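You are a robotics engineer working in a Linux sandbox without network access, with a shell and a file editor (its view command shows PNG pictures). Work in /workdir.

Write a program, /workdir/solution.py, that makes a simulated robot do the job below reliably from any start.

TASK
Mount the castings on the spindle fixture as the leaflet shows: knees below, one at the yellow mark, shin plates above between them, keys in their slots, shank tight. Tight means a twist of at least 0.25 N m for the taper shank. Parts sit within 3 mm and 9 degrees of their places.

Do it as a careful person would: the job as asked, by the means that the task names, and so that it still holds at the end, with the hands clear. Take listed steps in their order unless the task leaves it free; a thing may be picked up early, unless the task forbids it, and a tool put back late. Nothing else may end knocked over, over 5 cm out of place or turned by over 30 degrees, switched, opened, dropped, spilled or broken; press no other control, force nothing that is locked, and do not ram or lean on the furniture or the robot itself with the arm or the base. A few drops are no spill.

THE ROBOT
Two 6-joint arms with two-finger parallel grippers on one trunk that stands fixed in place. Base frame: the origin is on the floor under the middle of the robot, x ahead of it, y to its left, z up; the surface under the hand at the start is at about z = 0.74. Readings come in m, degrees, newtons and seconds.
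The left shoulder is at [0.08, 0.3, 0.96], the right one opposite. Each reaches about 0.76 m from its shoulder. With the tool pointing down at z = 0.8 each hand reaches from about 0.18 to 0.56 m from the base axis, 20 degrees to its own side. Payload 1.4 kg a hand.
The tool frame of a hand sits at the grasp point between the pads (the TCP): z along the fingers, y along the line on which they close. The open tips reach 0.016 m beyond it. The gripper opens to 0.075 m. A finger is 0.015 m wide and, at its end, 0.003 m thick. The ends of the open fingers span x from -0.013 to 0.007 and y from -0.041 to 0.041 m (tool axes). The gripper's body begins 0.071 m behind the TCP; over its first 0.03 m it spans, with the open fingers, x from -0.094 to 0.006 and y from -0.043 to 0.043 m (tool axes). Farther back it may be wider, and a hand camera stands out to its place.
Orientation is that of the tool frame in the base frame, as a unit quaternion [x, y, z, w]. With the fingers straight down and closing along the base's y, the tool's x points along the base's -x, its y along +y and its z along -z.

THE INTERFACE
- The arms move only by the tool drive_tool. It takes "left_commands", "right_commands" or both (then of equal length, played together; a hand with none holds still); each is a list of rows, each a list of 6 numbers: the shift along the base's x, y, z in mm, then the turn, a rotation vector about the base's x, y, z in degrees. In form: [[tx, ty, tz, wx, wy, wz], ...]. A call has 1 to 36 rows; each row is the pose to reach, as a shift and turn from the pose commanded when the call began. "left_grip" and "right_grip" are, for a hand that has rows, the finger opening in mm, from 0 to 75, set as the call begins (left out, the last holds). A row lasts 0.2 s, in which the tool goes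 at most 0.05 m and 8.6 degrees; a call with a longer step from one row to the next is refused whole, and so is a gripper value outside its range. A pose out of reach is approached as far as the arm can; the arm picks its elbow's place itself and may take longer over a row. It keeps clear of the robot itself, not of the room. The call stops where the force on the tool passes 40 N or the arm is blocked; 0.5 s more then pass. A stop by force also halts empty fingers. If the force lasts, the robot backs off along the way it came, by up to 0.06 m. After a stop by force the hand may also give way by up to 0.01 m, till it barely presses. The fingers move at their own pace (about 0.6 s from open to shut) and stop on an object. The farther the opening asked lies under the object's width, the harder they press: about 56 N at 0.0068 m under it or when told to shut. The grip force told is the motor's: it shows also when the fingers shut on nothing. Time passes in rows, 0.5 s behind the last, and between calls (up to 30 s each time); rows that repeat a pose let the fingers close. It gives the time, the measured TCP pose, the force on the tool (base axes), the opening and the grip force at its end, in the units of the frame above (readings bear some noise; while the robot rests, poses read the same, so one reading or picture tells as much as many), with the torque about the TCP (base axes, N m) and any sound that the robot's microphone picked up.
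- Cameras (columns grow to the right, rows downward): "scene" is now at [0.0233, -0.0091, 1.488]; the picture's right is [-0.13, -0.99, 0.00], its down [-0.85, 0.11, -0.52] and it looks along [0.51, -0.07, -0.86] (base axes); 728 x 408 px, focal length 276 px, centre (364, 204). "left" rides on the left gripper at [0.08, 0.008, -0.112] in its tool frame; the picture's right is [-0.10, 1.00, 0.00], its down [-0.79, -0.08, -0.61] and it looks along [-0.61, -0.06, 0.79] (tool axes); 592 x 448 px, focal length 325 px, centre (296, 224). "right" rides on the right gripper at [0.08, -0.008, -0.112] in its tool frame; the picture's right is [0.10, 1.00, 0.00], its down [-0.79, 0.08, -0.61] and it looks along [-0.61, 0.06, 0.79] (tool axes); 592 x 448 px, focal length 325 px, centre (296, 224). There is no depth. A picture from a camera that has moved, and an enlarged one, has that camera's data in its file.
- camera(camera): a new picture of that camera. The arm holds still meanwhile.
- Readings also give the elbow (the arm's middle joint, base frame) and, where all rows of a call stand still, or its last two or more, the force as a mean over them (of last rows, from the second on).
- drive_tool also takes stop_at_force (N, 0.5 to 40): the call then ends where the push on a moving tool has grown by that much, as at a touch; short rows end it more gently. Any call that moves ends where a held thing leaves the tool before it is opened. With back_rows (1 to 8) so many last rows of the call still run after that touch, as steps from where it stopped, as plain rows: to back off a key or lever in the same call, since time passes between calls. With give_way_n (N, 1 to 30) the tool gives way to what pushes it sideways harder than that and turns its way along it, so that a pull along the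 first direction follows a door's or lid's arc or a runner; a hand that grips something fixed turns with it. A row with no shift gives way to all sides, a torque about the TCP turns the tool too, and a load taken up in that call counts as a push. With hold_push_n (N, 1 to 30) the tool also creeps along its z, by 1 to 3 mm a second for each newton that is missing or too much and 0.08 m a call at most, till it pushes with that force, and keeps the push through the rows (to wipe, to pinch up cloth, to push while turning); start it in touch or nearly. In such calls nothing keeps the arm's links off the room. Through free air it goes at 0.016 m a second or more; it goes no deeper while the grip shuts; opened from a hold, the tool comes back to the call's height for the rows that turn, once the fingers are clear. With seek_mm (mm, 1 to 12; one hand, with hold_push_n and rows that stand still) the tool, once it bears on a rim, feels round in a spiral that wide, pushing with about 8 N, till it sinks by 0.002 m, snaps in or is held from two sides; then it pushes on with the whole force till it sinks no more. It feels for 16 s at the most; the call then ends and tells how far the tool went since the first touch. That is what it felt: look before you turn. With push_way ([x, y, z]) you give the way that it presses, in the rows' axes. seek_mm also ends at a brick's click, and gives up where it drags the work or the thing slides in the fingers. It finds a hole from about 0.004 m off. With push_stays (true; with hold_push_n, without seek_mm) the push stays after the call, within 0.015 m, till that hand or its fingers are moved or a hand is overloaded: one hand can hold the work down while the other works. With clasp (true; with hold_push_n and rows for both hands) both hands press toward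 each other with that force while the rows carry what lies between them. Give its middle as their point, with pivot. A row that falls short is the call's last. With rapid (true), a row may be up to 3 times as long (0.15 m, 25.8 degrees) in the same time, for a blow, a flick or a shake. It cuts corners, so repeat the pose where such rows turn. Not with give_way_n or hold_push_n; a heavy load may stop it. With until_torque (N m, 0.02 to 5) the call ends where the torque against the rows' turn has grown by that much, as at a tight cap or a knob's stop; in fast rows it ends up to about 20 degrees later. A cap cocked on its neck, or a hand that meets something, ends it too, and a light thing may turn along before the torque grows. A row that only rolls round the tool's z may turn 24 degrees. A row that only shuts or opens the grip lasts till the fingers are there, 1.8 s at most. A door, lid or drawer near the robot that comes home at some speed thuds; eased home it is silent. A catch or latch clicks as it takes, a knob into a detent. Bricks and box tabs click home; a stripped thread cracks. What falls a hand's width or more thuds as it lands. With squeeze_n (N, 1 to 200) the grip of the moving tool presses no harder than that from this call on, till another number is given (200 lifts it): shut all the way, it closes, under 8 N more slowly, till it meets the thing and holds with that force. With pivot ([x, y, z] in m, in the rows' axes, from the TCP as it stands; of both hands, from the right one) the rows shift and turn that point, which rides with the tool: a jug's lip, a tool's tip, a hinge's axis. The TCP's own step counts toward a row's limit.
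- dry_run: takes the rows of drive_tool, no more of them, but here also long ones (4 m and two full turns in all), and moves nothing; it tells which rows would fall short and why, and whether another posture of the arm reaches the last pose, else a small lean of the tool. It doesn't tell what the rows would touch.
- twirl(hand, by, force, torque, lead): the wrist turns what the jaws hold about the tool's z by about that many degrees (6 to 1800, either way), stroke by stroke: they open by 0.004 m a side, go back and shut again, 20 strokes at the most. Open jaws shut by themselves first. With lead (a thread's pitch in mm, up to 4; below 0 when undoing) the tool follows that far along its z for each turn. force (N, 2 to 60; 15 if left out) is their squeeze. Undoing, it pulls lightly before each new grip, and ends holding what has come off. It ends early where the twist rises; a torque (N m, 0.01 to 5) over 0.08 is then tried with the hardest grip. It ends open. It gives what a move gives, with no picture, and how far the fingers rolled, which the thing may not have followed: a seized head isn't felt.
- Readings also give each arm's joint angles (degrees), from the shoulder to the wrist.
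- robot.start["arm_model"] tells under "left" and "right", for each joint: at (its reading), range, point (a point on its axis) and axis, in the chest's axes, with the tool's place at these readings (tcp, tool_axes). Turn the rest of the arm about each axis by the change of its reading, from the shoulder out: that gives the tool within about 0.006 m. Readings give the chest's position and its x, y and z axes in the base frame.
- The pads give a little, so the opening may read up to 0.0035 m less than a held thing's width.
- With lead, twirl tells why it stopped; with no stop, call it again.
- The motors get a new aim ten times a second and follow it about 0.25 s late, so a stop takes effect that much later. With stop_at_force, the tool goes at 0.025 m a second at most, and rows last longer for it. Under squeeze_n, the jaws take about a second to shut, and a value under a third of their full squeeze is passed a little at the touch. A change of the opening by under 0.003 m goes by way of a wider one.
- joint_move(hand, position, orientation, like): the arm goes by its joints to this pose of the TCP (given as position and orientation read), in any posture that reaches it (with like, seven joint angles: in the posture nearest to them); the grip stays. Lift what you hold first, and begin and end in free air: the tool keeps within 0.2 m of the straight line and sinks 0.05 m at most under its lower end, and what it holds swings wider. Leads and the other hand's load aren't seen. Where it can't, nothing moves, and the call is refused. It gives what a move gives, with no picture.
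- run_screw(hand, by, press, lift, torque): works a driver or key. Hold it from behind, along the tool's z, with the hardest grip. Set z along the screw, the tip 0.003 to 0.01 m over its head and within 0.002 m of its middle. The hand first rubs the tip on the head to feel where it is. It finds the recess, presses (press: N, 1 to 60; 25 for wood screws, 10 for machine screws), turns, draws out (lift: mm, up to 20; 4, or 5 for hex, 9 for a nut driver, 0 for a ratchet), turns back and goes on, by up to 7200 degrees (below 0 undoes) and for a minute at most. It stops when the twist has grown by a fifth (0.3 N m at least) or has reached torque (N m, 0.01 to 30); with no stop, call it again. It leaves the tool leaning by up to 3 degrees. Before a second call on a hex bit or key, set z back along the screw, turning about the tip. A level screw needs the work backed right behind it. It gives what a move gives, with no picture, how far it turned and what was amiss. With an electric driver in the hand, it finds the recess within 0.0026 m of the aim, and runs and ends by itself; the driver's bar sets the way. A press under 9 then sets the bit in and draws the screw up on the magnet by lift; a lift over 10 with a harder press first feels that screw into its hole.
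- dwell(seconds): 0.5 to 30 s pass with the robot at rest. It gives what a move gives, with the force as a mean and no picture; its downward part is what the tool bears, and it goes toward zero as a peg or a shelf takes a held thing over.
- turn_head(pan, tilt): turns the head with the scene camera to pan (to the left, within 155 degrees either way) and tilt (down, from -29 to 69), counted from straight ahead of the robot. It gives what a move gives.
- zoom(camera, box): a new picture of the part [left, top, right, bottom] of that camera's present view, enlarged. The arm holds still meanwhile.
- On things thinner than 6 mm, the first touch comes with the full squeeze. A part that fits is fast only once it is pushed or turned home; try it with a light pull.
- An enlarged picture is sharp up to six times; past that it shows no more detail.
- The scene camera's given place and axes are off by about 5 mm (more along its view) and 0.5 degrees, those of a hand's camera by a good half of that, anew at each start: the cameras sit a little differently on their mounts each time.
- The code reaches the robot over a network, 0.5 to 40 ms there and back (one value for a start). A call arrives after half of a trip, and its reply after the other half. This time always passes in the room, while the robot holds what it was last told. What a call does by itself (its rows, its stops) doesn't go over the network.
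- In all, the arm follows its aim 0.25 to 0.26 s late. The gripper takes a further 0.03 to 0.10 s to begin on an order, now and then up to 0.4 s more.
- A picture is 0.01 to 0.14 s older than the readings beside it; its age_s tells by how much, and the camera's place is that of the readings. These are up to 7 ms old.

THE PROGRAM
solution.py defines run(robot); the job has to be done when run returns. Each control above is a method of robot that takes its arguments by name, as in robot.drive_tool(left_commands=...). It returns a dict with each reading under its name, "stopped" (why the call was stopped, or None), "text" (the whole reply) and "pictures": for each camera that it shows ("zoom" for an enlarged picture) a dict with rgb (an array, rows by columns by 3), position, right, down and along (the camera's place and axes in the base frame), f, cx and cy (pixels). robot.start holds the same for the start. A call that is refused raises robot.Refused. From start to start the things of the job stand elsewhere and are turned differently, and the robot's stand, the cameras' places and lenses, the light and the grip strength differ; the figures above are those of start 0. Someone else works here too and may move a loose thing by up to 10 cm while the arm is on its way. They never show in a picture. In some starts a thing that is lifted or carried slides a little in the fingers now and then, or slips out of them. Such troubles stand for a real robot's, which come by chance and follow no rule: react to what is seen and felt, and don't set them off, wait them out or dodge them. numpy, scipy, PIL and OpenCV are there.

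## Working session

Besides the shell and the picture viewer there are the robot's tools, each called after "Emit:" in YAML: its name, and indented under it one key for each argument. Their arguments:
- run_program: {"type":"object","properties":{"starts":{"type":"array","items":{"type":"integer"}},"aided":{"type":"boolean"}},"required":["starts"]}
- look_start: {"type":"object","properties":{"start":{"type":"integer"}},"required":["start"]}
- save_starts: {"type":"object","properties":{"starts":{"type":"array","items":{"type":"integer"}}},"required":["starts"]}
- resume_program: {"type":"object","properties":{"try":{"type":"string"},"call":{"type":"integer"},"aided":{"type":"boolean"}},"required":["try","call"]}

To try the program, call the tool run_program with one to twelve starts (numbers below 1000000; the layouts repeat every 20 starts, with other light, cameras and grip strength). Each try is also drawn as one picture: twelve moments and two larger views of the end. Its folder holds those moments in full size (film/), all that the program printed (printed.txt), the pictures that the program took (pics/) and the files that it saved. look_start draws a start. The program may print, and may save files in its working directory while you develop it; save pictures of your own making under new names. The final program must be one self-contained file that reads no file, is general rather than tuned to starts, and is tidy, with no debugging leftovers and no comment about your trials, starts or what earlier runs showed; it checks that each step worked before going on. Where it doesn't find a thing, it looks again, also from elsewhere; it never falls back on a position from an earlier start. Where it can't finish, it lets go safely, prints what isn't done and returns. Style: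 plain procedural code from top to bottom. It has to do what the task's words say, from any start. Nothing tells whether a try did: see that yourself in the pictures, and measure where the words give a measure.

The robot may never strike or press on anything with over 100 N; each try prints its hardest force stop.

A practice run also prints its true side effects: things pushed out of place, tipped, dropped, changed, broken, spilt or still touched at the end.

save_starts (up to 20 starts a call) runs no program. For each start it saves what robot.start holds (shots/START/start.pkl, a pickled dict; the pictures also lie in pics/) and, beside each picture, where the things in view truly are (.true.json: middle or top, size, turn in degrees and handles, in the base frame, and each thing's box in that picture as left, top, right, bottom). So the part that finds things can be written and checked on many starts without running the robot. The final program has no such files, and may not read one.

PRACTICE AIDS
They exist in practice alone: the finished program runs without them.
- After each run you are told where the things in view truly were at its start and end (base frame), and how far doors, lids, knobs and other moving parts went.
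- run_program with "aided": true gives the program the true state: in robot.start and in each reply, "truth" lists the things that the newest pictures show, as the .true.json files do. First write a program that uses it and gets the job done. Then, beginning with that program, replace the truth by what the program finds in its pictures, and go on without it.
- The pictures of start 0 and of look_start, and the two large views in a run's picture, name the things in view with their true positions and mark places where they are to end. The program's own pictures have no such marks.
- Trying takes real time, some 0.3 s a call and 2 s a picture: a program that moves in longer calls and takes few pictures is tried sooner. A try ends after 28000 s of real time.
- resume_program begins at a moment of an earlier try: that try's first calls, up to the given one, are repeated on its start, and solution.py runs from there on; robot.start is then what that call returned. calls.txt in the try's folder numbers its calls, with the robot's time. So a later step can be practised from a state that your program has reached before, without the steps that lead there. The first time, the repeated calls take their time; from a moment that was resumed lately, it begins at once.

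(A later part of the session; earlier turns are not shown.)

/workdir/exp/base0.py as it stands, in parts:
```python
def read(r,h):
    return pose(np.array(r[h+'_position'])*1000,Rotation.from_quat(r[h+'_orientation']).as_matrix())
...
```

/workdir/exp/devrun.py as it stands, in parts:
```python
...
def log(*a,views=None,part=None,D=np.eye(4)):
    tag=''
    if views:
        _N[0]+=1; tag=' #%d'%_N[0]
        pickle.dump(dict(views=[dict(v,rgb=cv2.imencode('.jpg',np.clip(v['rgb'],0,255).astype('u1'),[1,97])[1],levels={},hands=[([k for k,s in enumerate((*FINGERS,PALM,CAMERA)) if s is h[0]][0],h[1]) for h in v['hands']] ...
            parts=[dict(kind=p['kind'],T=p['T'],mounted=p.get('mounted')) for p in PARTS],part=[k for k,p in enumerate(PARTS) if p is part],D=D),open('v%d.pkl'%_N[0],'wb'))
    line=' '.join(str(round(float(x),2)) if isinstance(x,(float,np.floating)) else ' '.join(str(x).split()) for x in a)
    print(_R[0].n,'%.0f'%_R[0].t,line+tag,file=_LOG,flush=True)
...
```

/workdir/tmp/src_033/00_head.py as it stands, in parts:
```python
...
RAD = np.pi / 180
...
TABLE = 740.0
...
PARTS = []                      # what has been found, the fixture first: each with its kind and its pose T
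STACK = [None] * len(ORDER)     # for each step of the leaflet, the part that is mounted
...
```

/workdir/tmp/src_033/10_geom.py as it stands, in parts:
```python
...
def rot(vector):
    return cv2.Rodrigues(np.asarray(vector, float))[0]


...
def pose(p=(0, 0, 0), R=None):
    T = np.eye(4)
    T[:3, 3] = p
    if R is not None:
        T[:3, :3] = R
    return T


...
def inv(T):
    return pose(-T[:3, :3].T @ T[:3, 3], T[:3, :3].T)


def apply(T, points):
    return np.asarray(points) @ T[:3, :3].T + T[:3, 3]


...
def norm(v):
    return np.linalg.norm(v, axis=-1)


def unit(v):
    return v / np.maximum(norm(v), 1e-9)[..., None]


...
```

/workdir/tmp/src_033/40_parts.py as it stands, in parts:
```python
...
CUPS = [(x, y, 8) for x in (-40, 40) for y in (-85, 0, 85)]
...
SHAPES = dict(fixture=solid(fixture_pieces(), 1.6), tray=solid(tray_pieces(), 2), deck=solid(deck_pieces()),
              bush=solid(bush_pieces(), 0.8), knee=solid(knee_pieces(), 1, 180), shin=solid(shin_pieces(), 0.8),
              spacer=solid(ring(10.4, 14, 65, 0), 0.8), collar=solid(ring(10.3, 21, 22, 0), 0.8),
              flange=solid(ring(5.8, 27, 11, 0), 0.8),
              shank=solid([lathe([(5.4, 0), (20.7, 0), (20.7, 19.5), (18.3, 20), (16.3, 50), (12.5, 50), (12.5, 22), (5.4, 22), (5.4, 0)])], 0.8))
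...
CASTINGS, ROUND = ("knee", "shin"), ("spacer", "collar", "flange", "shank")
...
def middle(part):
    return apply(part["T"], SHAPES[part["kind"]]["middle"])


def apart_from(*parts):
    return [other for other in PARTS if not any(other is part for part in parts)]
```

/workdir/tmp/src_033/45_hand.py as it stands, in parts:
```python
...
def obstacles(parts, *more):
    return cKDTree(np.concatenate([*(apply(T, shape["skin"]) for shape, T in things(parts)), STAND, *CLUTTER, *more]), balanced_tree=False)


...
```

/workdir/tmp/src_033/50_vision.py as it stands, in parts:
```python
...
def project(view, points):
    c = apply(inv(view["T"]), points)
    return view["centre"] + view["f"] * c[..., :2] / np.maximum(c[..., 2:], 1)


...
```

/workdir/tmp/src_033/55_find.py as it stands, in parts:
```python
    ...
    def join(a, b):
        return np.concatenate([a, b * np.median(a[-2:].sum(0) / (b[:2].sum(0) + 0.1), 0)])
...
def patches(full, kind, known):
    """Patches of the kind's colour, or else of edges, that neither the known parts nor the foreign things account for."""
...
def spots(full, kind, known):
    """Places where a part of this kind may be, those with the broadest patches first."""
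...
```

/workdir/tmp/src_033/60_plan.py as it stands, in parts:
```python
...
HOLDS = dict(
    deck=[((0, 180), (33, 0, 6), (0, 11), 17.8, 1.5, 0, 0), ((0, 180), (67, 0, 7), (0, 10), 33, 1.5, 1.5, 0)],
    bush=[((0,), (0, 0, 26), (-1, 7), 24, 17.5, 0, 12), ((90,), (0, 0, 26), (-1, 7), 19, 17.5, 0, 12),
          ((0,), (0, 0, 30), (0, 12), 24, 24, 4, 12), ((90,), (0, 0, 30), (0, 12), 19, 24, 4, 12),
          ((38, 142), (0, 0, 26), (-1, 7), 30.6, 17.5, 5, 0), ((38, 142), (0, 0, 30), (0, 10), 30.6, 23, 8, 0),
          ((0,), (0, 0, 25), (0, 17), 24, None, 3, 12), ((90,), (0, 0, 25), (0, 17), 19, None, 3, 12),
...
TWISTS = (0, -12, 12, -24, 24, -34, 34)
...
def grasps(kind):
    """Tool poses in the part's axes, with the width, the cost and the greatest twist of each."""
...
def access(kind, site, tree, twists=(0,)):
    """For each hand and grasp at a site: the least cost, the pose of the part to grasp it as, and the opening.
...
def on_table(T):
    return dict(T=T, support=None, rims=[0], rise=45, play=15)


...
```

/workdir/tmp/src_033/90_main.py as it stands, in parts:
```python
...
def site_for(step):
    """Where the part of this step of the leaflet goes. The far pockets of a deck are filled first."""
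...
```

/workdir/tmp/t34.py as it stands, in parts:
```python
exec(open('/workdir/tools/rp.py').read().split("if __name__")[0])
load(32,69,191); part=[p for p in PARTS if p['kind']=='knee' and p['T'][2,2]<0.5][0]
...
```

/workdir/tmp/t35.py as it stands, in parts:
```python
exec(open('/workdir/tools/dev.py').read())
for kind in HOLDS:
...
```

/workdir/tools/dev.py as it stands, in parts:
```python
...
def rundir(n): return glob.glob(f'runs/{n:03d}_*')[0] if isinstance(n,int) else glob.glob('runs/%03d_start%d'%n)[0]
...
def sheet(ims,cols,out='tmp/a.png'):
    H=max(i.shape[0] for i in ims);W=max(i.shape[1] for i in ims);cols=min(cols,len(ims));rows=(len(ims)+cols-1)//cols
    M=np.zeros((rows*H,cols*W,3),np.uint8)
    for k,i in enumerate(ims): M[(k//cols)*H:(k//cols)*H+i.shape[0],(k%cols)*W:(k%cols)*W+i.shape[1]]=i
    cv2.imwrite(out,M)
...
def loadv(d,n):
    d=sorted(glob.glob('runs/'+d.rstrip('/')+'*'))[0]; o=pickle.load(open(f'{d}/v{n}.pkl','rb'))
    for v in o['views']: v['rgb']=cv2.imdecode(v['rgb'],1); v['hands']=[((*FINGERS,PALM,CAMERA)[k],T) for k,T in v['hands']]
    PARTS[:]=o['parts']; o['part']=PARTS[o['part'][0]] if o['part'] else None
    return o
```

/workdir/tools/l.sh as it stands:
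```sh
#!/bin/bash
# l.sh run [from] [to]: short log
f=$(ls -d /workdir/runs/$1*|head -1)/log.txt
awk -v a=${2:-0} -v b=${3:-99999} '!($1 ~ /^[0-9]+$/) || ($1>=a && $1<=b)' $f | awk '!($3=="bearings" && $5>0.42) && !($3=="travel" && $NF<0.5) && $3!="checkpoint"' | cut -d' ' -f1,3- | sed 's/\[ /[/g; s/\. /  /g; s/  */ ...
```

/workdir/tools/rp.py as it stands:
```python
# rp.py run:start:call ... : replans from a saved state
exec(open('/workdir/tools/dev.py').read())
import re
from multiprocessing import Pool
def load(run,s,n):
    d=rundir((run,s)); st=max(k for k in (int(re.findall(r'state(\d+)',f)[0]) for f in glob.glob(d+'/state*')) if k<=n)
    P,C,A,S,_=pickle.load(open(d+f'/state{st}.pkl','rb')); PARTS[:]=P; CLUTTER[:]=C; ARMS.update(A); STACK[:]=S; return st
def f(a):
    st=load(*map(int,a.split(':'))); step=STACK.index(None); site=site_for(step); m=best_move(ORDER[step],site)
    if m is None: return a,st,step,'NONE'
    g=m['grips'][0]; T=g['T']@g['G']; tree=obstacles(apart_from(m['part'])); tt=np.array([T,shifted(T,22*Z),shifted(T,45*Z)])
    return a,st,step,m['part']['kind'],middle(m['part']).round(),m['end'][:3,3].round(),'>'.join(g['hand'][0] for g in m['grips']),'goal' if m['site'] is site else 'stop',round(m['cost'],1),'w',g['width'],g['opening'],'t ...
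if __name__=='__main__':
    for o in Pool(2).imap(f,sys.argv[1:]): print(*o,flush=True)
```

```bash
cd /workdir && tools/l.sh 033_start74 180 245 | cut -c1-150 | head -70; timeout 100 python3 tools/v.py 033_start74 33,34 3.2 400 2>&1 | head
```

```text
180 down 18.8 [-1.1 -0 17.1 -0.1 0.1 0.2]
181 down 2 [-0.5 0.1 1.5 0.1 0 0.2]
186 measure knee 0.57 [0.6 -1.2 1 ] [3.3 1.3 1.3] #26
186 PLACED knee [-0.1 0.7 1 ] [3.3 1.3 1.3]
186 MOVE 5 knee l stop 4.48 50.6 [607.7 328.2 781.3] tilt 35.16
188 measure knee 0.68 [-1.7 -1.3 1 ] [0.2 -0.3 0.1] #27
189 pick off [-0.5 1.2 -1.1]
190 width 50.2 50.6 [-0 1.1 -2.1]
191 lifted knee [-1 1.8 0.6] [1.2 -0.4 1.5 -0.2 -0.2 0.1]
192 tray 0.57 0.72
194 watch right 2.66 9.99
198 measure bush 0.67 [0.1 -0.1 0.1] [0.1 0 0.2] #28
198 measure knee 0.57 [0.1 -3.8 0.8] [-6.2 0.4 -1.2] #29
198 off [-1 -8.1 26.3 -6.3 0.1 -0.7] [2 -1.1 2.8 -0.1 -0.7 0.1]
199 settled [0.5 0.3 19.6 0.6 -0.2 -0.1]
200 down 12.7 [-0.2 -0.1 12.4 0.4 -0.3 0.1]
201 down 6.37 [-0.3 0.4 5.8 0.6 -0.1 0 ]
202 down -2.5 [-0.9 -0.8 0.2 0.3 -0.2 0.2]
207 measure knee 0.53 [0.1 -0.6 0.4] [-0.5 -0.6 1.4] #30
207 PLACED knee [0.5 -0.9 0.4] [-0.5 -0.6 1.4]
207 MOVE 5 knee l goal 1.38 48.0 [427.5 -3.6 822.3] tilt 70.42
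210 measure knee 0.54 [-3.6 -0.9 0.2] [-0.1 0.8 0.3] #31
211 pick off [-0.1 1.4 -0.8]
212 width 47.6 48.0 [0.4 1.9 -1.1]
213 !! drive_tool stopped in row 7 (left hand): the held thing left the tool; the commanded pose i []
215 lifted knee [5.5 -4.9 12.8] [1.7 -0.2 1.7 -0.1 -0.4 0.3]
215 NOTE failed
215 watch left 2.92 inf
215 travel left [423.9 196.2 1017.4] lack 0.0 0.5
215 travel left [423.9 196.2 1017.4] lack 0.0 0.5
216 watch right 3.15 10.54
219 deck 0.51 -0.33 0.6
219 measure knee 0.55 [-0 -1.1 0.3] [4.5 1.2 0.3] #32
219 PLACED knee [-0.7 1.5 0.4] [4.5 1.2 0.3]
219 measure bush 0.31 [0.1 -0.4 -0.7] [-1.1 -0.8 2 ] #33
219 PLACED bush [0 0 0.] [0 0 0.]
220 watch right 2.21 4.78
223 watch right 4.43 5.61
226 watch right 3.49 5.76
229 measure bush 0.31 [0.6 0.3 1 ] [1.4 -0.5 -1.4] #34
229 PLACED bush [0 0 0.] [0 0 0.]
229 measure bush 0.67 [-0.2 -0.1 0.8] [0.6 -0.6 -0.6] #35
229 way round bush 206.31 106.21
229 PLACED bush [-0 0.1 0.8] [0.6 -0.6 -0.6]
229 watch left 3.16 10.59
230 watch right 2.97 5.24
233 measure knee 0.57 [-0.1 -1.6 0.4] [4.4 1.3 0.3] #36
233 PLACED knee [-0.9 1 0.5] [4.4 1.3 0.3]
233 measure bush 0.66 [-0.3 -0.1 0.9] [0.7 -0.6 -0.7] #37
233 way round bush 203.68 109.52
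233 PLACED bush [-0.1 0.1 0.9] [0.8 -0.6 -0.7]
241 survey [('knee', 1), ('bush', 1)] #38
241 watch right 2.27 9.26
243 bearings right 0.42 [-1.2 -0.8 -1.2] [-0.3 0 0 ] reach 7.97 1000
244 watch right 2.67 5.3
```

View /workdir/tmp/a.png

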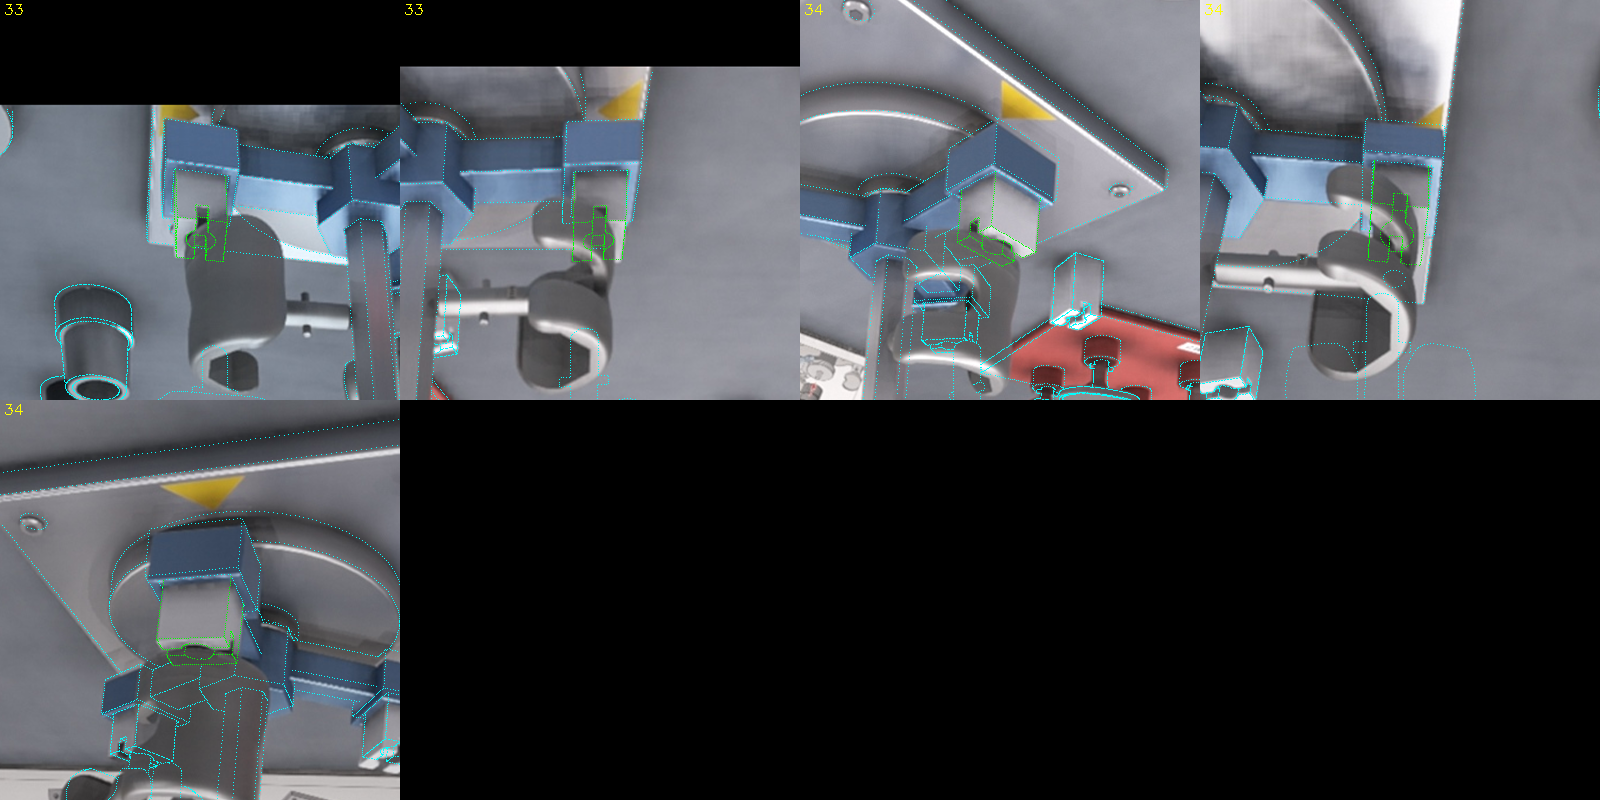

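```bash
cd /workdir && grep -c "left the tool" runs/0{24,25,26,28,32,33}*/log.txt | grep -v ":0"; grep -B6 "left the tool" runs/0{24,25,26,28,32,33}*/log.txt | grep -E "left the tool|width|lifted" | cut -c1-130 | head -30; timeout 100 python3 tools/v.py 033_start65 99,104 0 400 2>&1 | head
```

```text
runs/025_start32/log.txt:2
runs/026_start42/log.txt:2
runs/026_start45/log.txt:1
runs/026_start47/log.txt:1
runs/028_start69/log.txt:1
runs/032_start69/log.txt:1
runs/032_start89/log.txt:1
runs/033_start65/log.txt:1
runs/033_start74/log.txt:1
runs/025_start32/log.txt-229 450 width 50.2 50.6 [ 1.2 -0.9 0.3]
runs/025_start32/log.txt:230 452 !! drive_tool stopped in row 7 (left hand): the held thing left the tool; the commanded pose i []
runs/025_start32/log.txt-508 960 width 58.0 59.0 [-0.7 0.4 0.5]
runs/025_start32/log.txt-509 962 lifted shin [-0.4 -0.2 3.1] [ 0.1 -0.1 -0.3 0.3 -0.1 -0.2]
runs/025_start32/log.txt:510 965 !! drive_tool stopped in row 12 (left hand): the held thing left the tool; the commanded pose ['h
runs/026_start42/log.txt-349 652 lifted deck [10.9 -2.4 12.9] [-0. -0.2 -0.6 0.6 -0.2 0.1]
runs/026_start42/log.txt:350 653 !! drive_tool stopped in row 2 (right hand): the held thing left the tool; the commanded pose []
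runs/026_start42/log.txt-377 689 width 17.7 17.8 [ 0.4 -0.7 1. ]
runs/026_start42/log.txt-378 690 lifted deck [-3.8 0.6 -7.4] [ 0.1 -0.2 -0.1 -0.2 0.1 0.1]
runs/026_start42/log.txt:379 694 !! drive_tool stopped in row 14 (right hand): the held thing left the tool; the commanded pose []
runs/026_start45/log.txt-610 1077 width 52.3 54 [ 0.1 0.1 -0.9]
runs/026_start45/log.txt-611 1079 lifted flange [-0.7 0.4 -0.7] [-0. 0.2 -0.2 -0. 0. 0.1]
runs/026_start45/log.txt:612 1082 !! drive_tool stopped in row 12 (right hand): the held thing left the tool; the commanded pose [
runs/026_start47/log.txt-540 963 width 53.2 54 [-0.4 -0.4 -1. ]
runs/026_start47/log.txt-541 965 lifted flange [-2. -0.9 -0.4] [ 0.3 -0.3 -0.2 -0. 0.3 0. ]
runs/026_start47/log.txt:542 968 !! drive_tool stopped in row 8 (right hand): the held thing left the tool; the commanded pose []
runs/028_start69/log.txt-300 552 width 17.3 17.8 [-1.3 -1.3 -0.8]
runs/028_start69/log.txt:301 554 !! drive_tool stopped in row 7 (right hand): the held thing left the tool; the commanded pose []
runs/032_start69/log.txt-142 287 width 50.4 50.6 [-0.5 0.7 -2.6]
runs/032_start69/log.txt-143 289 lifted knee [-1.1 0.3 -1.6] [ 0.2 0.1 1.1 -0.2 -0. 0.1]
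runs/032_start69/log.txt:145 292 !! drive_tool stopped in row 10 (left hand): the held thing left the tool; the commanded pose []
runs/032_start89/log.txt-29 54 width 17.6 17.8 [ 1.1 -0.8 0.5]
runs/032_start89/log.txt-30 56 lifted deck [ 4.2 -2.6 0.6] [ 2.7 -1.6 -0.1 -0.5 -0.4 0.2]
runs/032_start89/log.txt:31 59 !! drive_tool stopped in row 8 (right hand): the held thing left the tool; the commanded pose []
runs/033_start65/log.txt-509 966 width 57.6 59.0 [ 1.5 0.1 -0.1]
runs/033_start65/log.txt:510 969 !! drive_tool stopped in row 7 (right hand): the held thing left the tool; the commanded pose []
runs/033_start74/log.txt-212 436 width 47.6 48.0 [ 0.4 1.9 -1.1]
runs/033_start74/log.txt:213 439 !! drive_tool stopped in row 7 (left hand): the held thing left the tool; the commanded pose i []
```

View /workdir/tmp/a.png

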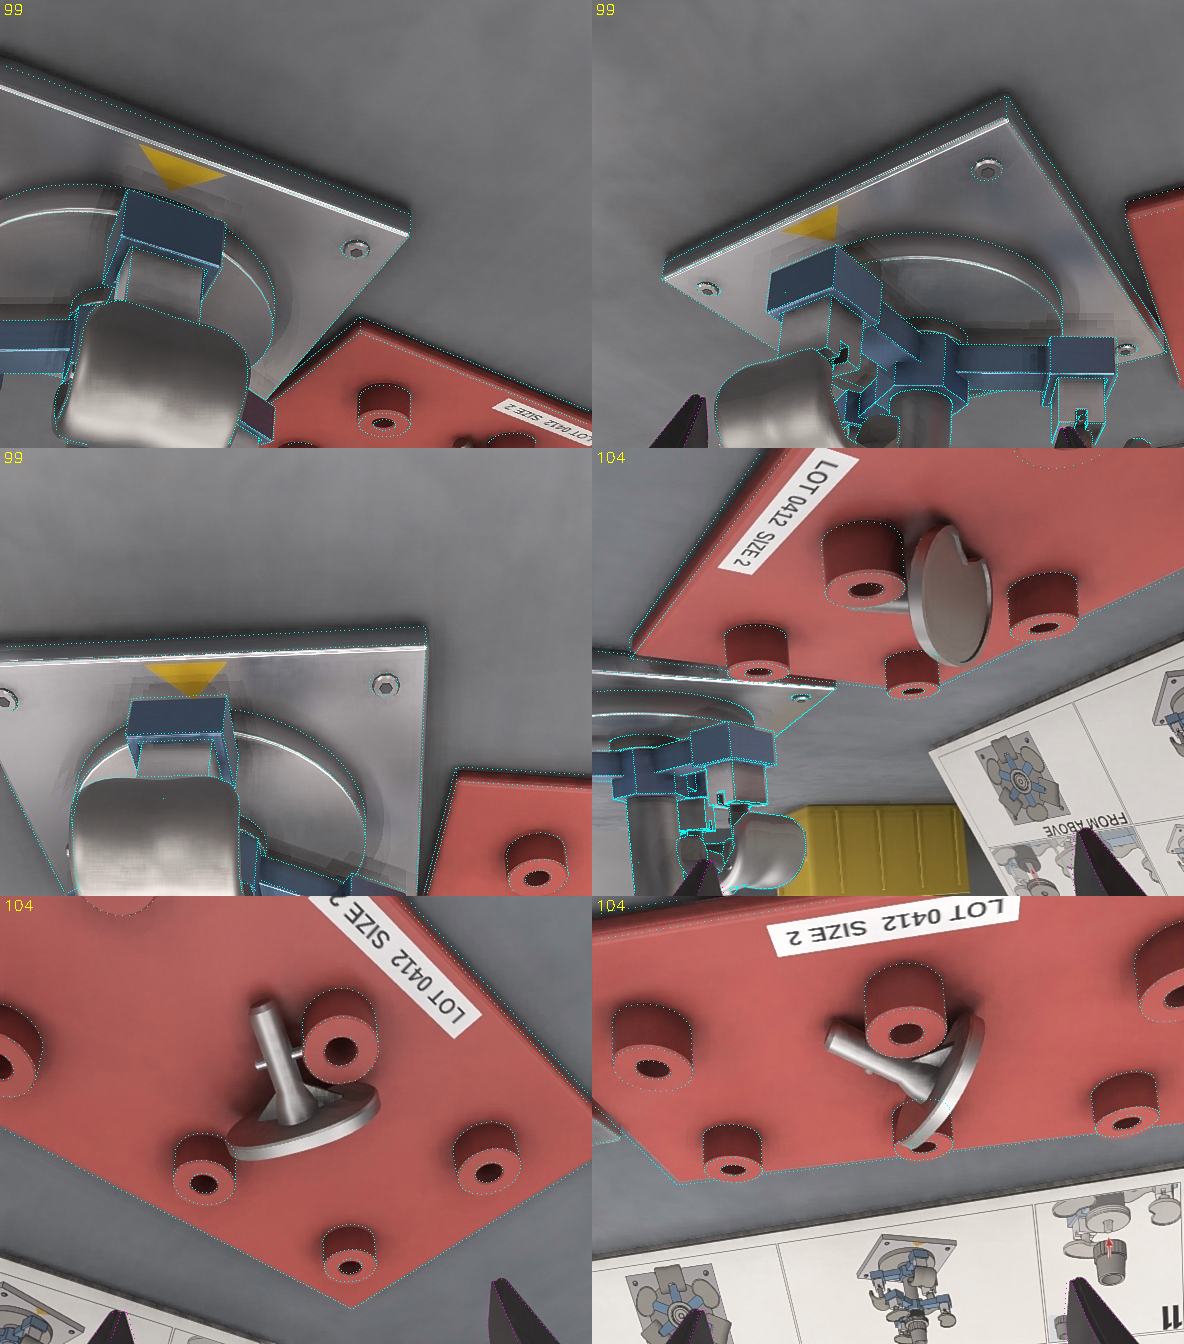

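```bash
cd /workdir && pip list 2>/dev/null | head -30; grep "NOTE hunt" runs/033_start74/log.txt | cut -c1-130 | head -24; cat > tmp/t36.py <<'E'
exec(open('/workdir/tools/dev.py').read())
ims=[]
for d,n,kind in (('033_start74',38,'knee'),('033_start65',98,'shin')):
    o=loadv(d,n); v=o['views'][0]; v['rgb']=v['rgb'].astype('f4'); im=v['rgb'][:,:,::-1].astype('u1').copy(); im2=im.copy()
    for px in patches(v,kind,PARTS): im2[px[:,1]*2,px[:,0]*2]=(0,0,255)
    for k,s in enumerate(spots(v,kind,PARTS)[:8]): cv2.putText(im2,str(k),tuple(project(v,s).astype(int).tolist()),0,0.7,(0,255,255),2)
    u,w=project(v,PARTS[0]['T'][:3,3]).astype(int); ims+=[i[w-220:w+160,u-400:u+200] for i in (im,im2)]
sheet(ims,2)
E
timeout 100 python3 tmp/t36.py | head
```

```text
250 505 NOTE hunt knee [484.1 -63.1 773. ] 0.26 [513.6 -38.5 764.3] 0.23 #39
258 545 NOTE hunt knee [459.9 -5.3 822.1] 0.27 [444.8 1.3 775.8] 0.13 #40
267 572 NOTE hunt knee [458.6 -4. 775.8] 0.26 [438.3 11.9 772.4] 0.03 #41
280 612 NOTE hunt knee [703.2 -3.4 773. ] 0.33 [742.5 -4.1 760.1] -0.73 #42
289 644 NOTE hunt knee [701.1 43.7 773. ] 0.35 [744.5 35.6 762.6] 0.25 #43
301 686 NOTE hunt knee [ 507. -127.2 773. ] 0.26 [505.2 -96.1 771. ] -0.48 #44
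310 716 NOTE hunt knee [701.1 -54.4 773. ] 0.33 [731.7 -61.2 771.7] -0.08 #45
320 756 NOTE hunt knee [484.4 32.6 773. ] 0.25 [467.1 21.7 786.2] -0.35 #46
330 794 NOTE hunt knee [470.3 -26.1 773. ] 0.32 [441.4 -8.3 790.4] 0.98 #47
340 832 NOTE hunt knee [497.5 64.2 773. ] 0.25 [505.6 53.2 788.5] 0.94 #48
350 870 NOTE hunt knee [391.3 -4. 773. ] 0.34 [428. -4.6 772.6] 0.51 #49
358 899 NOTE hunt bush [494.3 -64.6 757. ] 0.32 [505.1 -73.6 756.4] 0.12 #50
368 920 NOTE hunt bush [467.8 37.8 787.7] 0.25 [474.6 26.1 761.9] -0.17 #51
378 939 NOTE hunt bush [459.9 -42.3 797.8] 0.24 [458.2 -24.1 770.4] -0.93 #52
390 962 NOTE hunt bush [467.4 17.5 757. ] 0.3 [458.7 21.5 774. ] -0.16 #53
399 974 NOTE hunt bush [501.1 72.6 757. ] 0.3 [516.6 79.8 769.8] 0.78 #54
410 995 NOTE hunt bush [484.3 -89.3 757. ] 0.35 [506.6 -74.8 757.3] 0.02 #55
418 1007 NOTE hunt bush [ 506.6 -119. 757. ] 0.0 [512. -76.4 748.8] -0.1 #56
428 1028 NOTE hunt bush [493.9 32.4 757. ] 0.3 [483.9 12.4 760.8] -0.05 #57
438 1048 NOTE hunt bush [480.7 -26.7 757. ] 0.23 [492. -15.3 759. ] -0.1 #58
446 1059 NOTE hunt bush [399.4 -4. 757. ] 0.14 [426.5 -1.9 752.2] 0.15 #59
536 1239 NOTE hunt knee [480.2 -67.1 773. ] 0.3 [470.9 -61.7 782.1] -0.01 #73
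546 1288 NOTE hunt knee [505.3 259.4 780.7] 0.6 [505.8 259.6 780.4] -0.86 #74
556 1326 NOTE hunt bush [490. -68.8 757. ] 0.29 [493.3 -28.7 757.3] -0.14 #76
```

View /workdir/tmp/a.png

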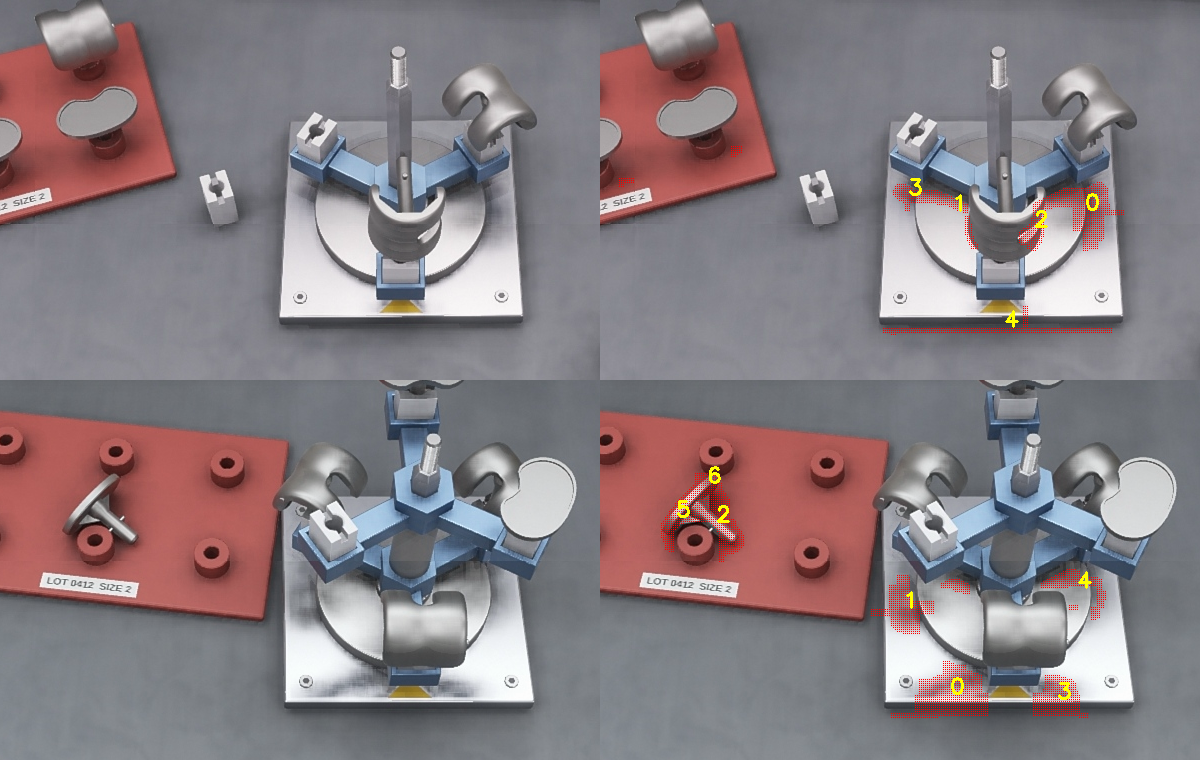

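```bash
cd /workdir && sed -n 1,56p src/40_parts.py; python3 -c "import mujoco" 2>&1 | tail -1; python3 -c "import pybullet" 2>&1 | tail -1; cat > tmp/t37.py <<'E'
exec(open('/workdir/tools/dev.py').read())
ims=[]
for kind in CASTINGS:
  for a,b in ((0,2),(1,2),(0,1)):
    im=np.full((480,480,3),255,np.uint8); S=SHAPES[kind]; f=lambda P:np.stack([240+6*P[...,a],(450 if b==2 else 240)-6*P[...,b]],-1).astype('i4')
    for k in range(-40,80,10):
        cv2.line(im,(240+6*k,0),(240+6*k,480),(220,220,220)); y=(450 if b==2 else 240)-6*k; cv2.line(im,(0,y),(480,y),(220,220,220)); cv2.putText(im,str(k),(0,y),0,.4,(0,0,0)); cv2.putText(im,str(k),(240+6*k,475),0,.4,(0,0,0))
    cv2.polylines(im,list(f(S['faces'])),True,(160,60,60)); ims.append(im)
sheet(ims,3)
E
timeout 100 python3 tmp/t37.py
```

```text
# ---------------------------------------------------------------- the parts (mm, origin in the middle of the underside)

def ring(inner, outer, height, chamfer):
    return [lathe([(inner, 0), (outer - chamfer, 0), (outer, chamfer), (outer, height - chamfer),
                   (outer - chamfer, height), (inner, height), (inner, 0)])]


def fixture_pieces():
    heads = [lathe([(5.2, 10), (5.2, 11.2), (0, 11.2)], 12) + (x, y, 0) for x in (-70.2, 70.2) for y in (-70.2, 70.2)]
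    return [box((-85, -85, 1), (85, 85, 9.8)), *heads,
            lathe([(63, 9.8), (62, 9.8), (62, 21.2), (19.9, 21.2), (19.9, 28), (0, 28)], 48),
            lathe([(10, 28), (9.24, 28), (9.24, 158), (6.3, 163.3), (0, 163.3)], 6),
            lathe([(4.6, 163.3), (4.6, 191.2), (4, 192.2), (0, 192.2)], 16)]


def tray_pieces():
    cup = lathe([(13.7, 8), (12.7, 8), (12.7, 23), (5.6, 23), (5.6, 8)], 20)
    return [box((-80, -128, 0), (80, 128, 8)), *(cup + (x, y, 0) for x, y, _ in CUPS)]


def deck_pieces():
    arm = box((15, -8.9, 0), (55.5, 8.9, 13.5))
    pocket = block([(0, 0, 0), (13.85, 16.47, 0), (13.85, 16.47, 17.5), (10.5, 12.85, 17.5), (10.5, 12.85, 3.8), (0, 0, 3.8)])
    return [lathe([(9.53, 0), (20.96, 0), (20.96, 25), (9.53, 25), (9.53, 0)], 6),
            *(apply(turn(Z, a), piece) for a in (0, 120, 240) for piece in (arm, pocket + X * POCKET_RADIUS))]


def bush_pieces():
    slot, floor = 2.38, 27.9
    angles = np.linspace(1, -1, 7) * np.arccos(slot / 5.86)
    bore = 5.86 * np.c_[np.cos(angles), -np.sin(angles)]
    wall = np.array([(slot, -12), (9.5, -12), (9.5, -4), (9.5, 0), (9.5, 4), (9.5, 12), (slot, 12)])
    halves = [np.c_[points[[0, *range(7), 6]], [min(z, floor)] + [z] * 7 + [min(z, floor)]] for points, z in
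              ((wall * 0, 0), (wall, 0), (wall, floor), (wall, 34), (bore, 34), (bore, floor), (bore, 10), (bore * 0, 10))]
    return [loft([np.r_[half, half * (-1, -1, 1)] for half in halves])]


def stem_pieces(top):
    key = lathe([(0, -8.7), (1.6, -8.7), (1.6, 8.7), (0, 8.7)], 10)
    return [lathe([(0, 0), (3.5, 0), (5, 1.5), *top], 16), apply(turn(X, 90, (0, 0, 18.3)), key)]


def knee_pieces():
    """A shell that is round outside and boxed inside, with its notch towards +x, on a keyed stem."""
    s = np.array([0, 0.12, 0.4, 0.7, 1, 1.25, 1.5, 1.75, 2, 2.25, 2.5, 2.93, 3, 3.25, 3.5, 3.75, 4, 4.4, 4.8, 5])
    inner = np.c_[np.interp(s, range(6), [-18.4, -18.4, -7.8, 6.5, 20, 20]), np.interp(s, range(6), [-11.3, 5.8, 17, 17, 7.5, -6])]
    thickness = (24 - norm(inner)) * np.r_[0.52, np.ones(18), 0.63]
    widths, notches = [14.8, 18.5, 24.4] + [25.3] * 15 + [24.4, 16.1], [0] * 12 + [7.2] + [6.2] * 5 + [8.25, 11.1]
    sections = []
    for p, t, width, notch, groove in zip(inner, thickness, widths, notches, np.minimum(2 * s, 2)):
        drop = np.r_[t * np.array([0.9, 0.21, 0.04]) if notch else groove * np.array([1, 0.9, 0.5]), t * np.array([0, 0.02, 0.15, 0.9, 1, 1])]
        x, z = (p + unit(p) * (t - drop)[:, None]).T
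        sections.append(np.c_[x, notch + (width - notch) * np.array([0, 0.08, 0.25, 0.55, 0.78, 0.93, 1, 1, 0]), z + 42])
    first, last = (np.where([1, 0, 1], section[-1], section) for section in (sections[0], sections[-1]))
    half = loft([first, *sections, last])
    half = half[(half[..., 1] > 0).any(1)]
ModuleNotFoundError: No module named 'pybullet'
```

View /workdir/tmp/a.png

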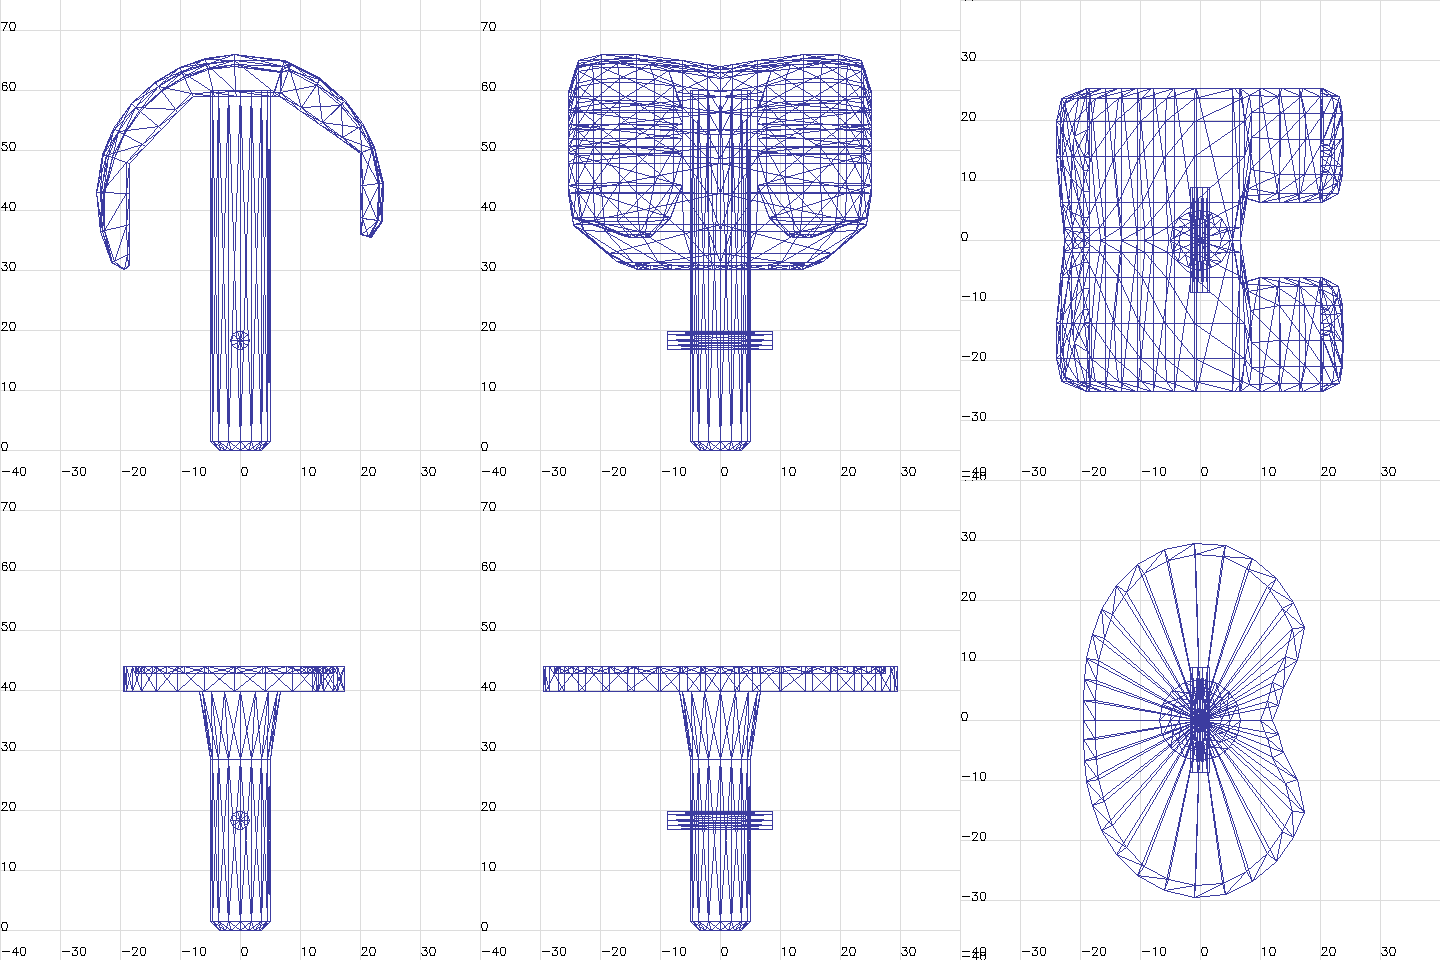

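```bash
cd /workdir && cat > tmp/drop.py <<'E'
# drops my own part models along the logged carries -> tmp/drops.pkl
exec(open('/workdir/tools/rp.py').read().split("def f(a)")[0])
import mujoco
def g(t,size,pos=(0,0,0),R=np.eye(3)): return (t,np.array(size,float),pose(pos,R))
def cyl(r,z0,z1,x=0,y=0): return g('cylinder',(r,(z1-z0)/2),(x,y,(z0+z1)/2))
def facet(a,b,w,y=0,t=4.5):
    a,b=np.array(a),np.array(b); d=b-a; n=np.array([-d[1],d[0]])/norm(d); c=(a+b)/2+n*t/2
    return g('box',(norm(d)/2+1,w,t/2),(c[0],y,c[1]+42),rot(Y*-np.arctan2(d[1],d[0])))
I=list(zip([-18.4,-18.4,-7.8,6.5,20,20],[-11.3,5.8,17,17,7.5,-6])); key=g('cylinder',(1.6,8.7),(0,0,18.3),rot(X*np.pi/2))
GEO=dict(knee=[facet(I[k],I[k+1],25) for k in range(5)]+[cyl(5,0,60),key],
 shin=[cyl(18,39.7,44,-1,y) for y in (-11.5,11.5)]+[g('box',(16,12,2.15),(-3,0,41.85)),cyl(5,0,40),key],bush=[g('box',(9.5,12,17),(0,0,17))],
 spacer=[cyl(14,0,65)],collar=[cyl(21,0,22)],flange=[cyl(27,0,11)],shank=[cyl(20.7,0,20),cyl(17,20,50)],
 deck=[cyl(20,0,25)]+[g('box',s,rot(Z*a*RAD)@p,rot(Z*a*RAD)) for a in (0,120,240) for s,p in (((20,8.9,6.75),(35,0,6.75)),((13.85,16.5,8.75),(69,0,8.75)))],
 tray=[g('box',(80,128,4),(0,0,4))]+[cyl(12.7,8,23,x,y) for x,y,_ in CUPS],
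 fixture=[g('box',(85,85,5),(0,0,5)),cyl(62,10,21.2),cyl(20,21,28),cyl(9,28,160),cyl(4.6,160,192)])
def xml(kind,T): return ''.join('<geom type="%s" size="%s" pos="%s" quat="%s"/>'%(t,' '.join(map(str,s/1000)),' '.join(map(str,(T@L)[:3,3]/1000)),' '.join(map(str,np.roll(Rotation.from_matrix((T@L)[:3,:3]).as_quat(),1)))) for t,s,L in GEO[kind])
def drop(part,T,v,rng):
    m=mujoco.MjModel.from_xml_string('<mujoco><option timestep="0.001"/><default><geom density="7000" friction="0.6 0.003 0.0002" condim="6" solref="0.004 1"/></default><worldbody><geom type="plane" size="2 2 1" pos="0 0 0.74"/>'+''.join(xml(p['kind'],p['T']) for p in apart_from(part))+'<body><freejoint/>'+xml(part['kind'],np.eye(4))+'</body></worldbody></mujoco>')
    d=mujoco.MjData(m); d.qpos[:3]=T[:3,3]/1000; d.qpos[3:]=np.roll(Rotation.from_matrix(T[:3,:3]).as_quat(),1); d.qvel[:3]=v; d.qvel[3:]=rng.normal(size=3)*2
    mujoco.mj_forward(m,d)
    if d.ncon: return None
    mujoco.mj_step(m,d,2500); return pose(d.qpos[:3]*1000,Rotation.from_quat(np.roll(d.qpos[3:],-1)).as_matrix())
def f(a):
    run,s=a; rng=np.random.default_rng(s); out=[]
    for line in open(rundir(a)+'/log.txt'):
        w=line.split()
        if len(w)>3 and w[2]=='MOVE' and w[6]=='goal':
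            st=load(run,s,int(w[0])); p=np.array(line.split('[')[1].split(']')[0].split(),float); c=[q for q in PARTS if q['kind']==w[4] and norm(middle(q)-p)<10]
            if not c or STACK.index(None)!=int(w[3]): continue
            part=c[0]; site=site_for(int(w[3]))
            for k in range(3):
                A=part['T'][:3,3]+45*Z; B=site['T'][:3,3]+site['rise']*Z; u=0 if k==0 else rng.random(); P=A+(B-A)*u+Z*50*np.sin(np.pi*u)+rng.normal(size=3)*2
                T=drop(part,pose(P,rot(Z*rng.normal()*u)@part['T'][:3,:3]),unit(B-A)*0.1*(k>0),rng)
                if T is not None: out.append(dict(run=(run,s,st),k=[q is part for q in PARTS].index(True),kind=part['kind'],T=T,P=P,rel=apply(inv(PARTS[0]['T']),apply(T,SHAPES[part['kind']]['middle']))))
    return out
R=[(33,s) for s in (69,88,60,63,67,76)]+[(32,s) for s in (70,71,93,95,82)]+[(28,s) for s in (61,64,66,77)]+[(26,45)]+[(25,s) for s in (32,34,38,39)]
D=sum(Pool(2).map(f,R),[]); pickle.dump(D,open('tmp/drops.pkl','wb'))
for kind in HOLDS:
    E=[d for d in D if d['kind']==kind]; rel=np.array([d['rel'] for d in E]); roll=np.array([norm((d['T'][:3,3]-d['P'])[:2]) for d in E])
    print(kind,len(E),'on fixture %.2f high %.2f'%((norm(rel[:,:2])<100).mean(),(rel[:,2]>48).mean()),'roll',np.percentile(roll,(50,90,99)).round())
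E
time timeout 550 python3 tmp/drop.py 2>&1 | tail -20
```

```text
deck 121 on fixture 0.15 high 0.06 roll [ 12.  63. 149.]
bush 372 on fixture 0.20 high 0.10 roll [ 10.  31. 112.]
knee 191 on fixture 0.08 high 0.04 roll [100. 184. 216.]
shin 183 on fixture 0.19 high 0.15 roll [ 76. 131. 201.]
spacer 60 on fixture 0.12 high 0.08 roll [ 21. 163. 489.]
collar 59 on fixture 0.17 high 0.17 roll [  9.  55. 518.]
flange 59 on fixture 0.25 high 0.25 roll [  8.  56. 542.]
shank 60 on fixture 0.20 high 0.20 roll [ 14.  52. 315.]
real	0m20.410s
user	0m34.009s
sys	0m0.681s
```

```bash
cd /workdir && cat > tmp/drop2.py <<'E'
# pick feasibility of the simulated drops: drop2.py [redo] kinds
exec(open('/workdir/tools/rp.py').read().split("def f(a)")[0])
D=pickle.load(open('tmp/drops.pkl','rb'))
def setup(d):
    load(*d['run']); part=PARTS[d['k']]; part['T']=d['T']
    PARTS[:]=[p for p in PARTS if p is part or p.get('mounted') or p['kind']!=d['kind'] or d['kind'] in ('deck',)]
    return part
def f(i):
    d=D[i]; part=setup(d); tray=[p for p in PARTS if p['kind']=='tray']
    where='high' if d['rel'][2]>48 and norm(d['rel'][:2])<130 else 'fixture' if (abs(d['rel'][:2])<95).all() else 'tray' if tray and (abs(apply(inv(tray[0]['T']),middle(part))[:2])<(90,138)).all() else 'table'
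    c=(access(d['kind'],on_table(part['T']),obstacles(apart_from(part)),TWISTS)[0]+grasps(d['kind'])[2]).min()
    return i,where,c
if __name__=='__main__':
    R=pickle.load(open('tmp/drops2.pkl','rb')) if os.path.exists('tmp/drops2.pkl') else {}
    for kind in [k for k in sys.argv[1:] if k in HOLDS]:
        I=[i for i,d in enumerate(D) if d['kind']==kind]; I=I[::2 if kind=='bush' else 1]
        for i,w,c in Pool(2).map(f,[i for i in I if i not in R or R[i][1]>7]): R[i]=w,c
        print(kind,*['%s %d: %d>10 %d inf;'%(w,len(c),sum(10<x<1e9 for x in c),sum(x>1e9 for x in c)) for w in ('table','tray','fixture','high') for c in [[R[i][1] for i in I if R[i][0]==w]]],flush=True)
        pickle.dump(R,open('tmp/drops2.pkl','wb'))
E
time timeout 570 python3 -u tmp/drop2.py knee shin bush deck spacer collar flange shank 2>&1 | tail -20
```

```text
knee table 151: 0>10 3 inf; tray 25: 2>10 2 inf; fixture 9: 1>10 1 inf; high 6: 0>10 1 inf;
shin table 116: 2>10 17 inf; tray 34: 1>10 4 inf; fixture 5: 1>10 4 inf; high 28: 1>10 19 inf;
bush table 145: 2>10 3 inf; tray 3: 0>10 1 inf; fixture 25: 1>10 5 inf; high 13: 0>10 0 inf;
deck table 103: 0>10 0 inf; tray 0: 0>10 0 inf; fixture 12: 0>10 0 inf; high 6: 0>10 1 inf;
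spacer table 52: 2>10 5 inf; tray 0: 0>10 0 inf; fixture 3: 0>10 0 inf; high 5: 0>10 1 inf;
collar table 47: 0>10 1 inf; tray 0: 0>10 0 inf; fixture 2: 0>10 0 inf; high 10: 0>10 4 inf;
flange table 42: 0>10 1 inf; tray 0: 0>10 0 inf; fixture 2: 0>10 0 inf; high 15: 0>10 1 inf;
shank table 48: 0>10 0 inf; tray 0: 0>10 0 inf; fixture 0: 0>10 0 inf; high 12: 0>10 6 inf;
real	2m45.690s
user	5m10.701s
sys	0m2.069s
```

```bash
cd /workdir && cat > tmp/drop3.py <<'E'
exec(open('/workdir/tmp/drop2.py').read().split("if __name__")[0])
R=pickle.load(open('tmp/drops2.pkl','rb'))
for kind in sys.argv[1:]:
    print(kind,*['%d:%s(%.0f,%.0f,%.0f)t%.0f'%(i,w[:2],*(D[i]['rel'] if w in('high','fixture') else apply(D[i]['T'],SHAPES[kind]['middle'])-TABLE*Z),np.arccos(np.clip(D[i]['T'][2,2],-1,1))/RAD) for i,(w,c) in sorted(R.items(),key=lambda e:e[1][0]) if c>1e9 and D[i]['kind']==kind])
E
timeout 100 python3 tmp/drop3.py knee shin bush spacer collar flange shank deck
```

```text
knee 235:fi(-35,51,35)t50 407:hi(-43,-19,49)t95 405:ta(738,4,20)t61 896:ta(618,57,27)t112 1062:ta(552,24,25)t90 23:tr(632,139,32)t90 408:tr(617,122,26)t47
shin 425:fi(70,-26,40)t158 531:fi(-85,49,17)t52 917:fi(84,8,16)t84 1095:fi(-85,-24,16)t84 40:hi(7,-33,115)t148 101:hi(-32,-14,105)t30 197:hi(25,26,116)t147 198:hi(16,40,105)t34 254:hi(-36,8,116)t147 255:hi(-26,-23,108)t40 371:hi(21,35,62)t54 426:hi(30,31,101)t24 428:hi(-47,-0,113)t65 484:hi(26,-23,116)t153 535:hi(20,36,64)t39 584:hi(-3,32,106)t38 748:hi(-32,12,116)t152 802:hi(14,41,95)t11 864:hi(5,45,105)t68 870:hi(-34,12,116)t147 920:hi(27,18,116)t156 970:hi(1,37,104)t31 1039:hi(-34,-26,106)t42 97:ta(505,117,13)t70 146:ta(595,-81,17)t87 199:ta(616,64,22)t180 205:ta(582,166,11)t71 252:ta(681,-29,12)t73 316:ta(489,70,15)t81 370:ta(525,-2,15)t62 478:ta(673,-34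,11)t71 479:ta(728,39,11)t71 532:ta(605,9,22)t180 585:ta(675,1,22)t180 588:ta(531,42,11)t71 591:ta(547,26,12)t73 969:ta(613,34,22)t180 1032:ta(603,-60,17)t87 1033:ta(654,-100,12)t73 1087:ta(637,-24,12)t73 95:tr(514,192,21)t73 100:tr(514,251,21)t73 583:tr(566,65,16)t84 1086:tr(624,126,16)t62
bush 119:fi(-14,-35,31)t90 249:fi(-37,71,19)t90 417:fi(-65,42,19)t90 469:fi(92,32,20)t113 794:fi(57,8,31)t90 553:ta(575,4,12)t90 912:ta(622,79,9)t90 1024:ta(528,10,12)t90 275:tr(502,74,15)t72
spacer 1018:hi(-44,-2,56)t90 25:ta(624,-61,18)t83 26:ta(620,-13,19)t99 464:ta(638,-38,14)t90 679:ta(783,330,14)t90 849:ta(807,-664,14)t90
collar 208:hi(17,30,63)t90 380:hi(-41,-11,118)t74 704:hi(13,-41,118)t73 1042:hi(6,-37,62)t91 262:ta(848,-640,21)t90
flange 53:hi(-32,-13,76)t67 491:ta(1002,233,27)t90
shank 266:hi(-43,10,118)t94 440:hi(32,-41,122)t74 494:hi(35,-41,122)t76 879:hi(-43,4,118)t95 1103:hi(-55,16,123)t82 1104:hi(-43,1,119)t99
deck 625:hi(-17,-35,85)t90
```

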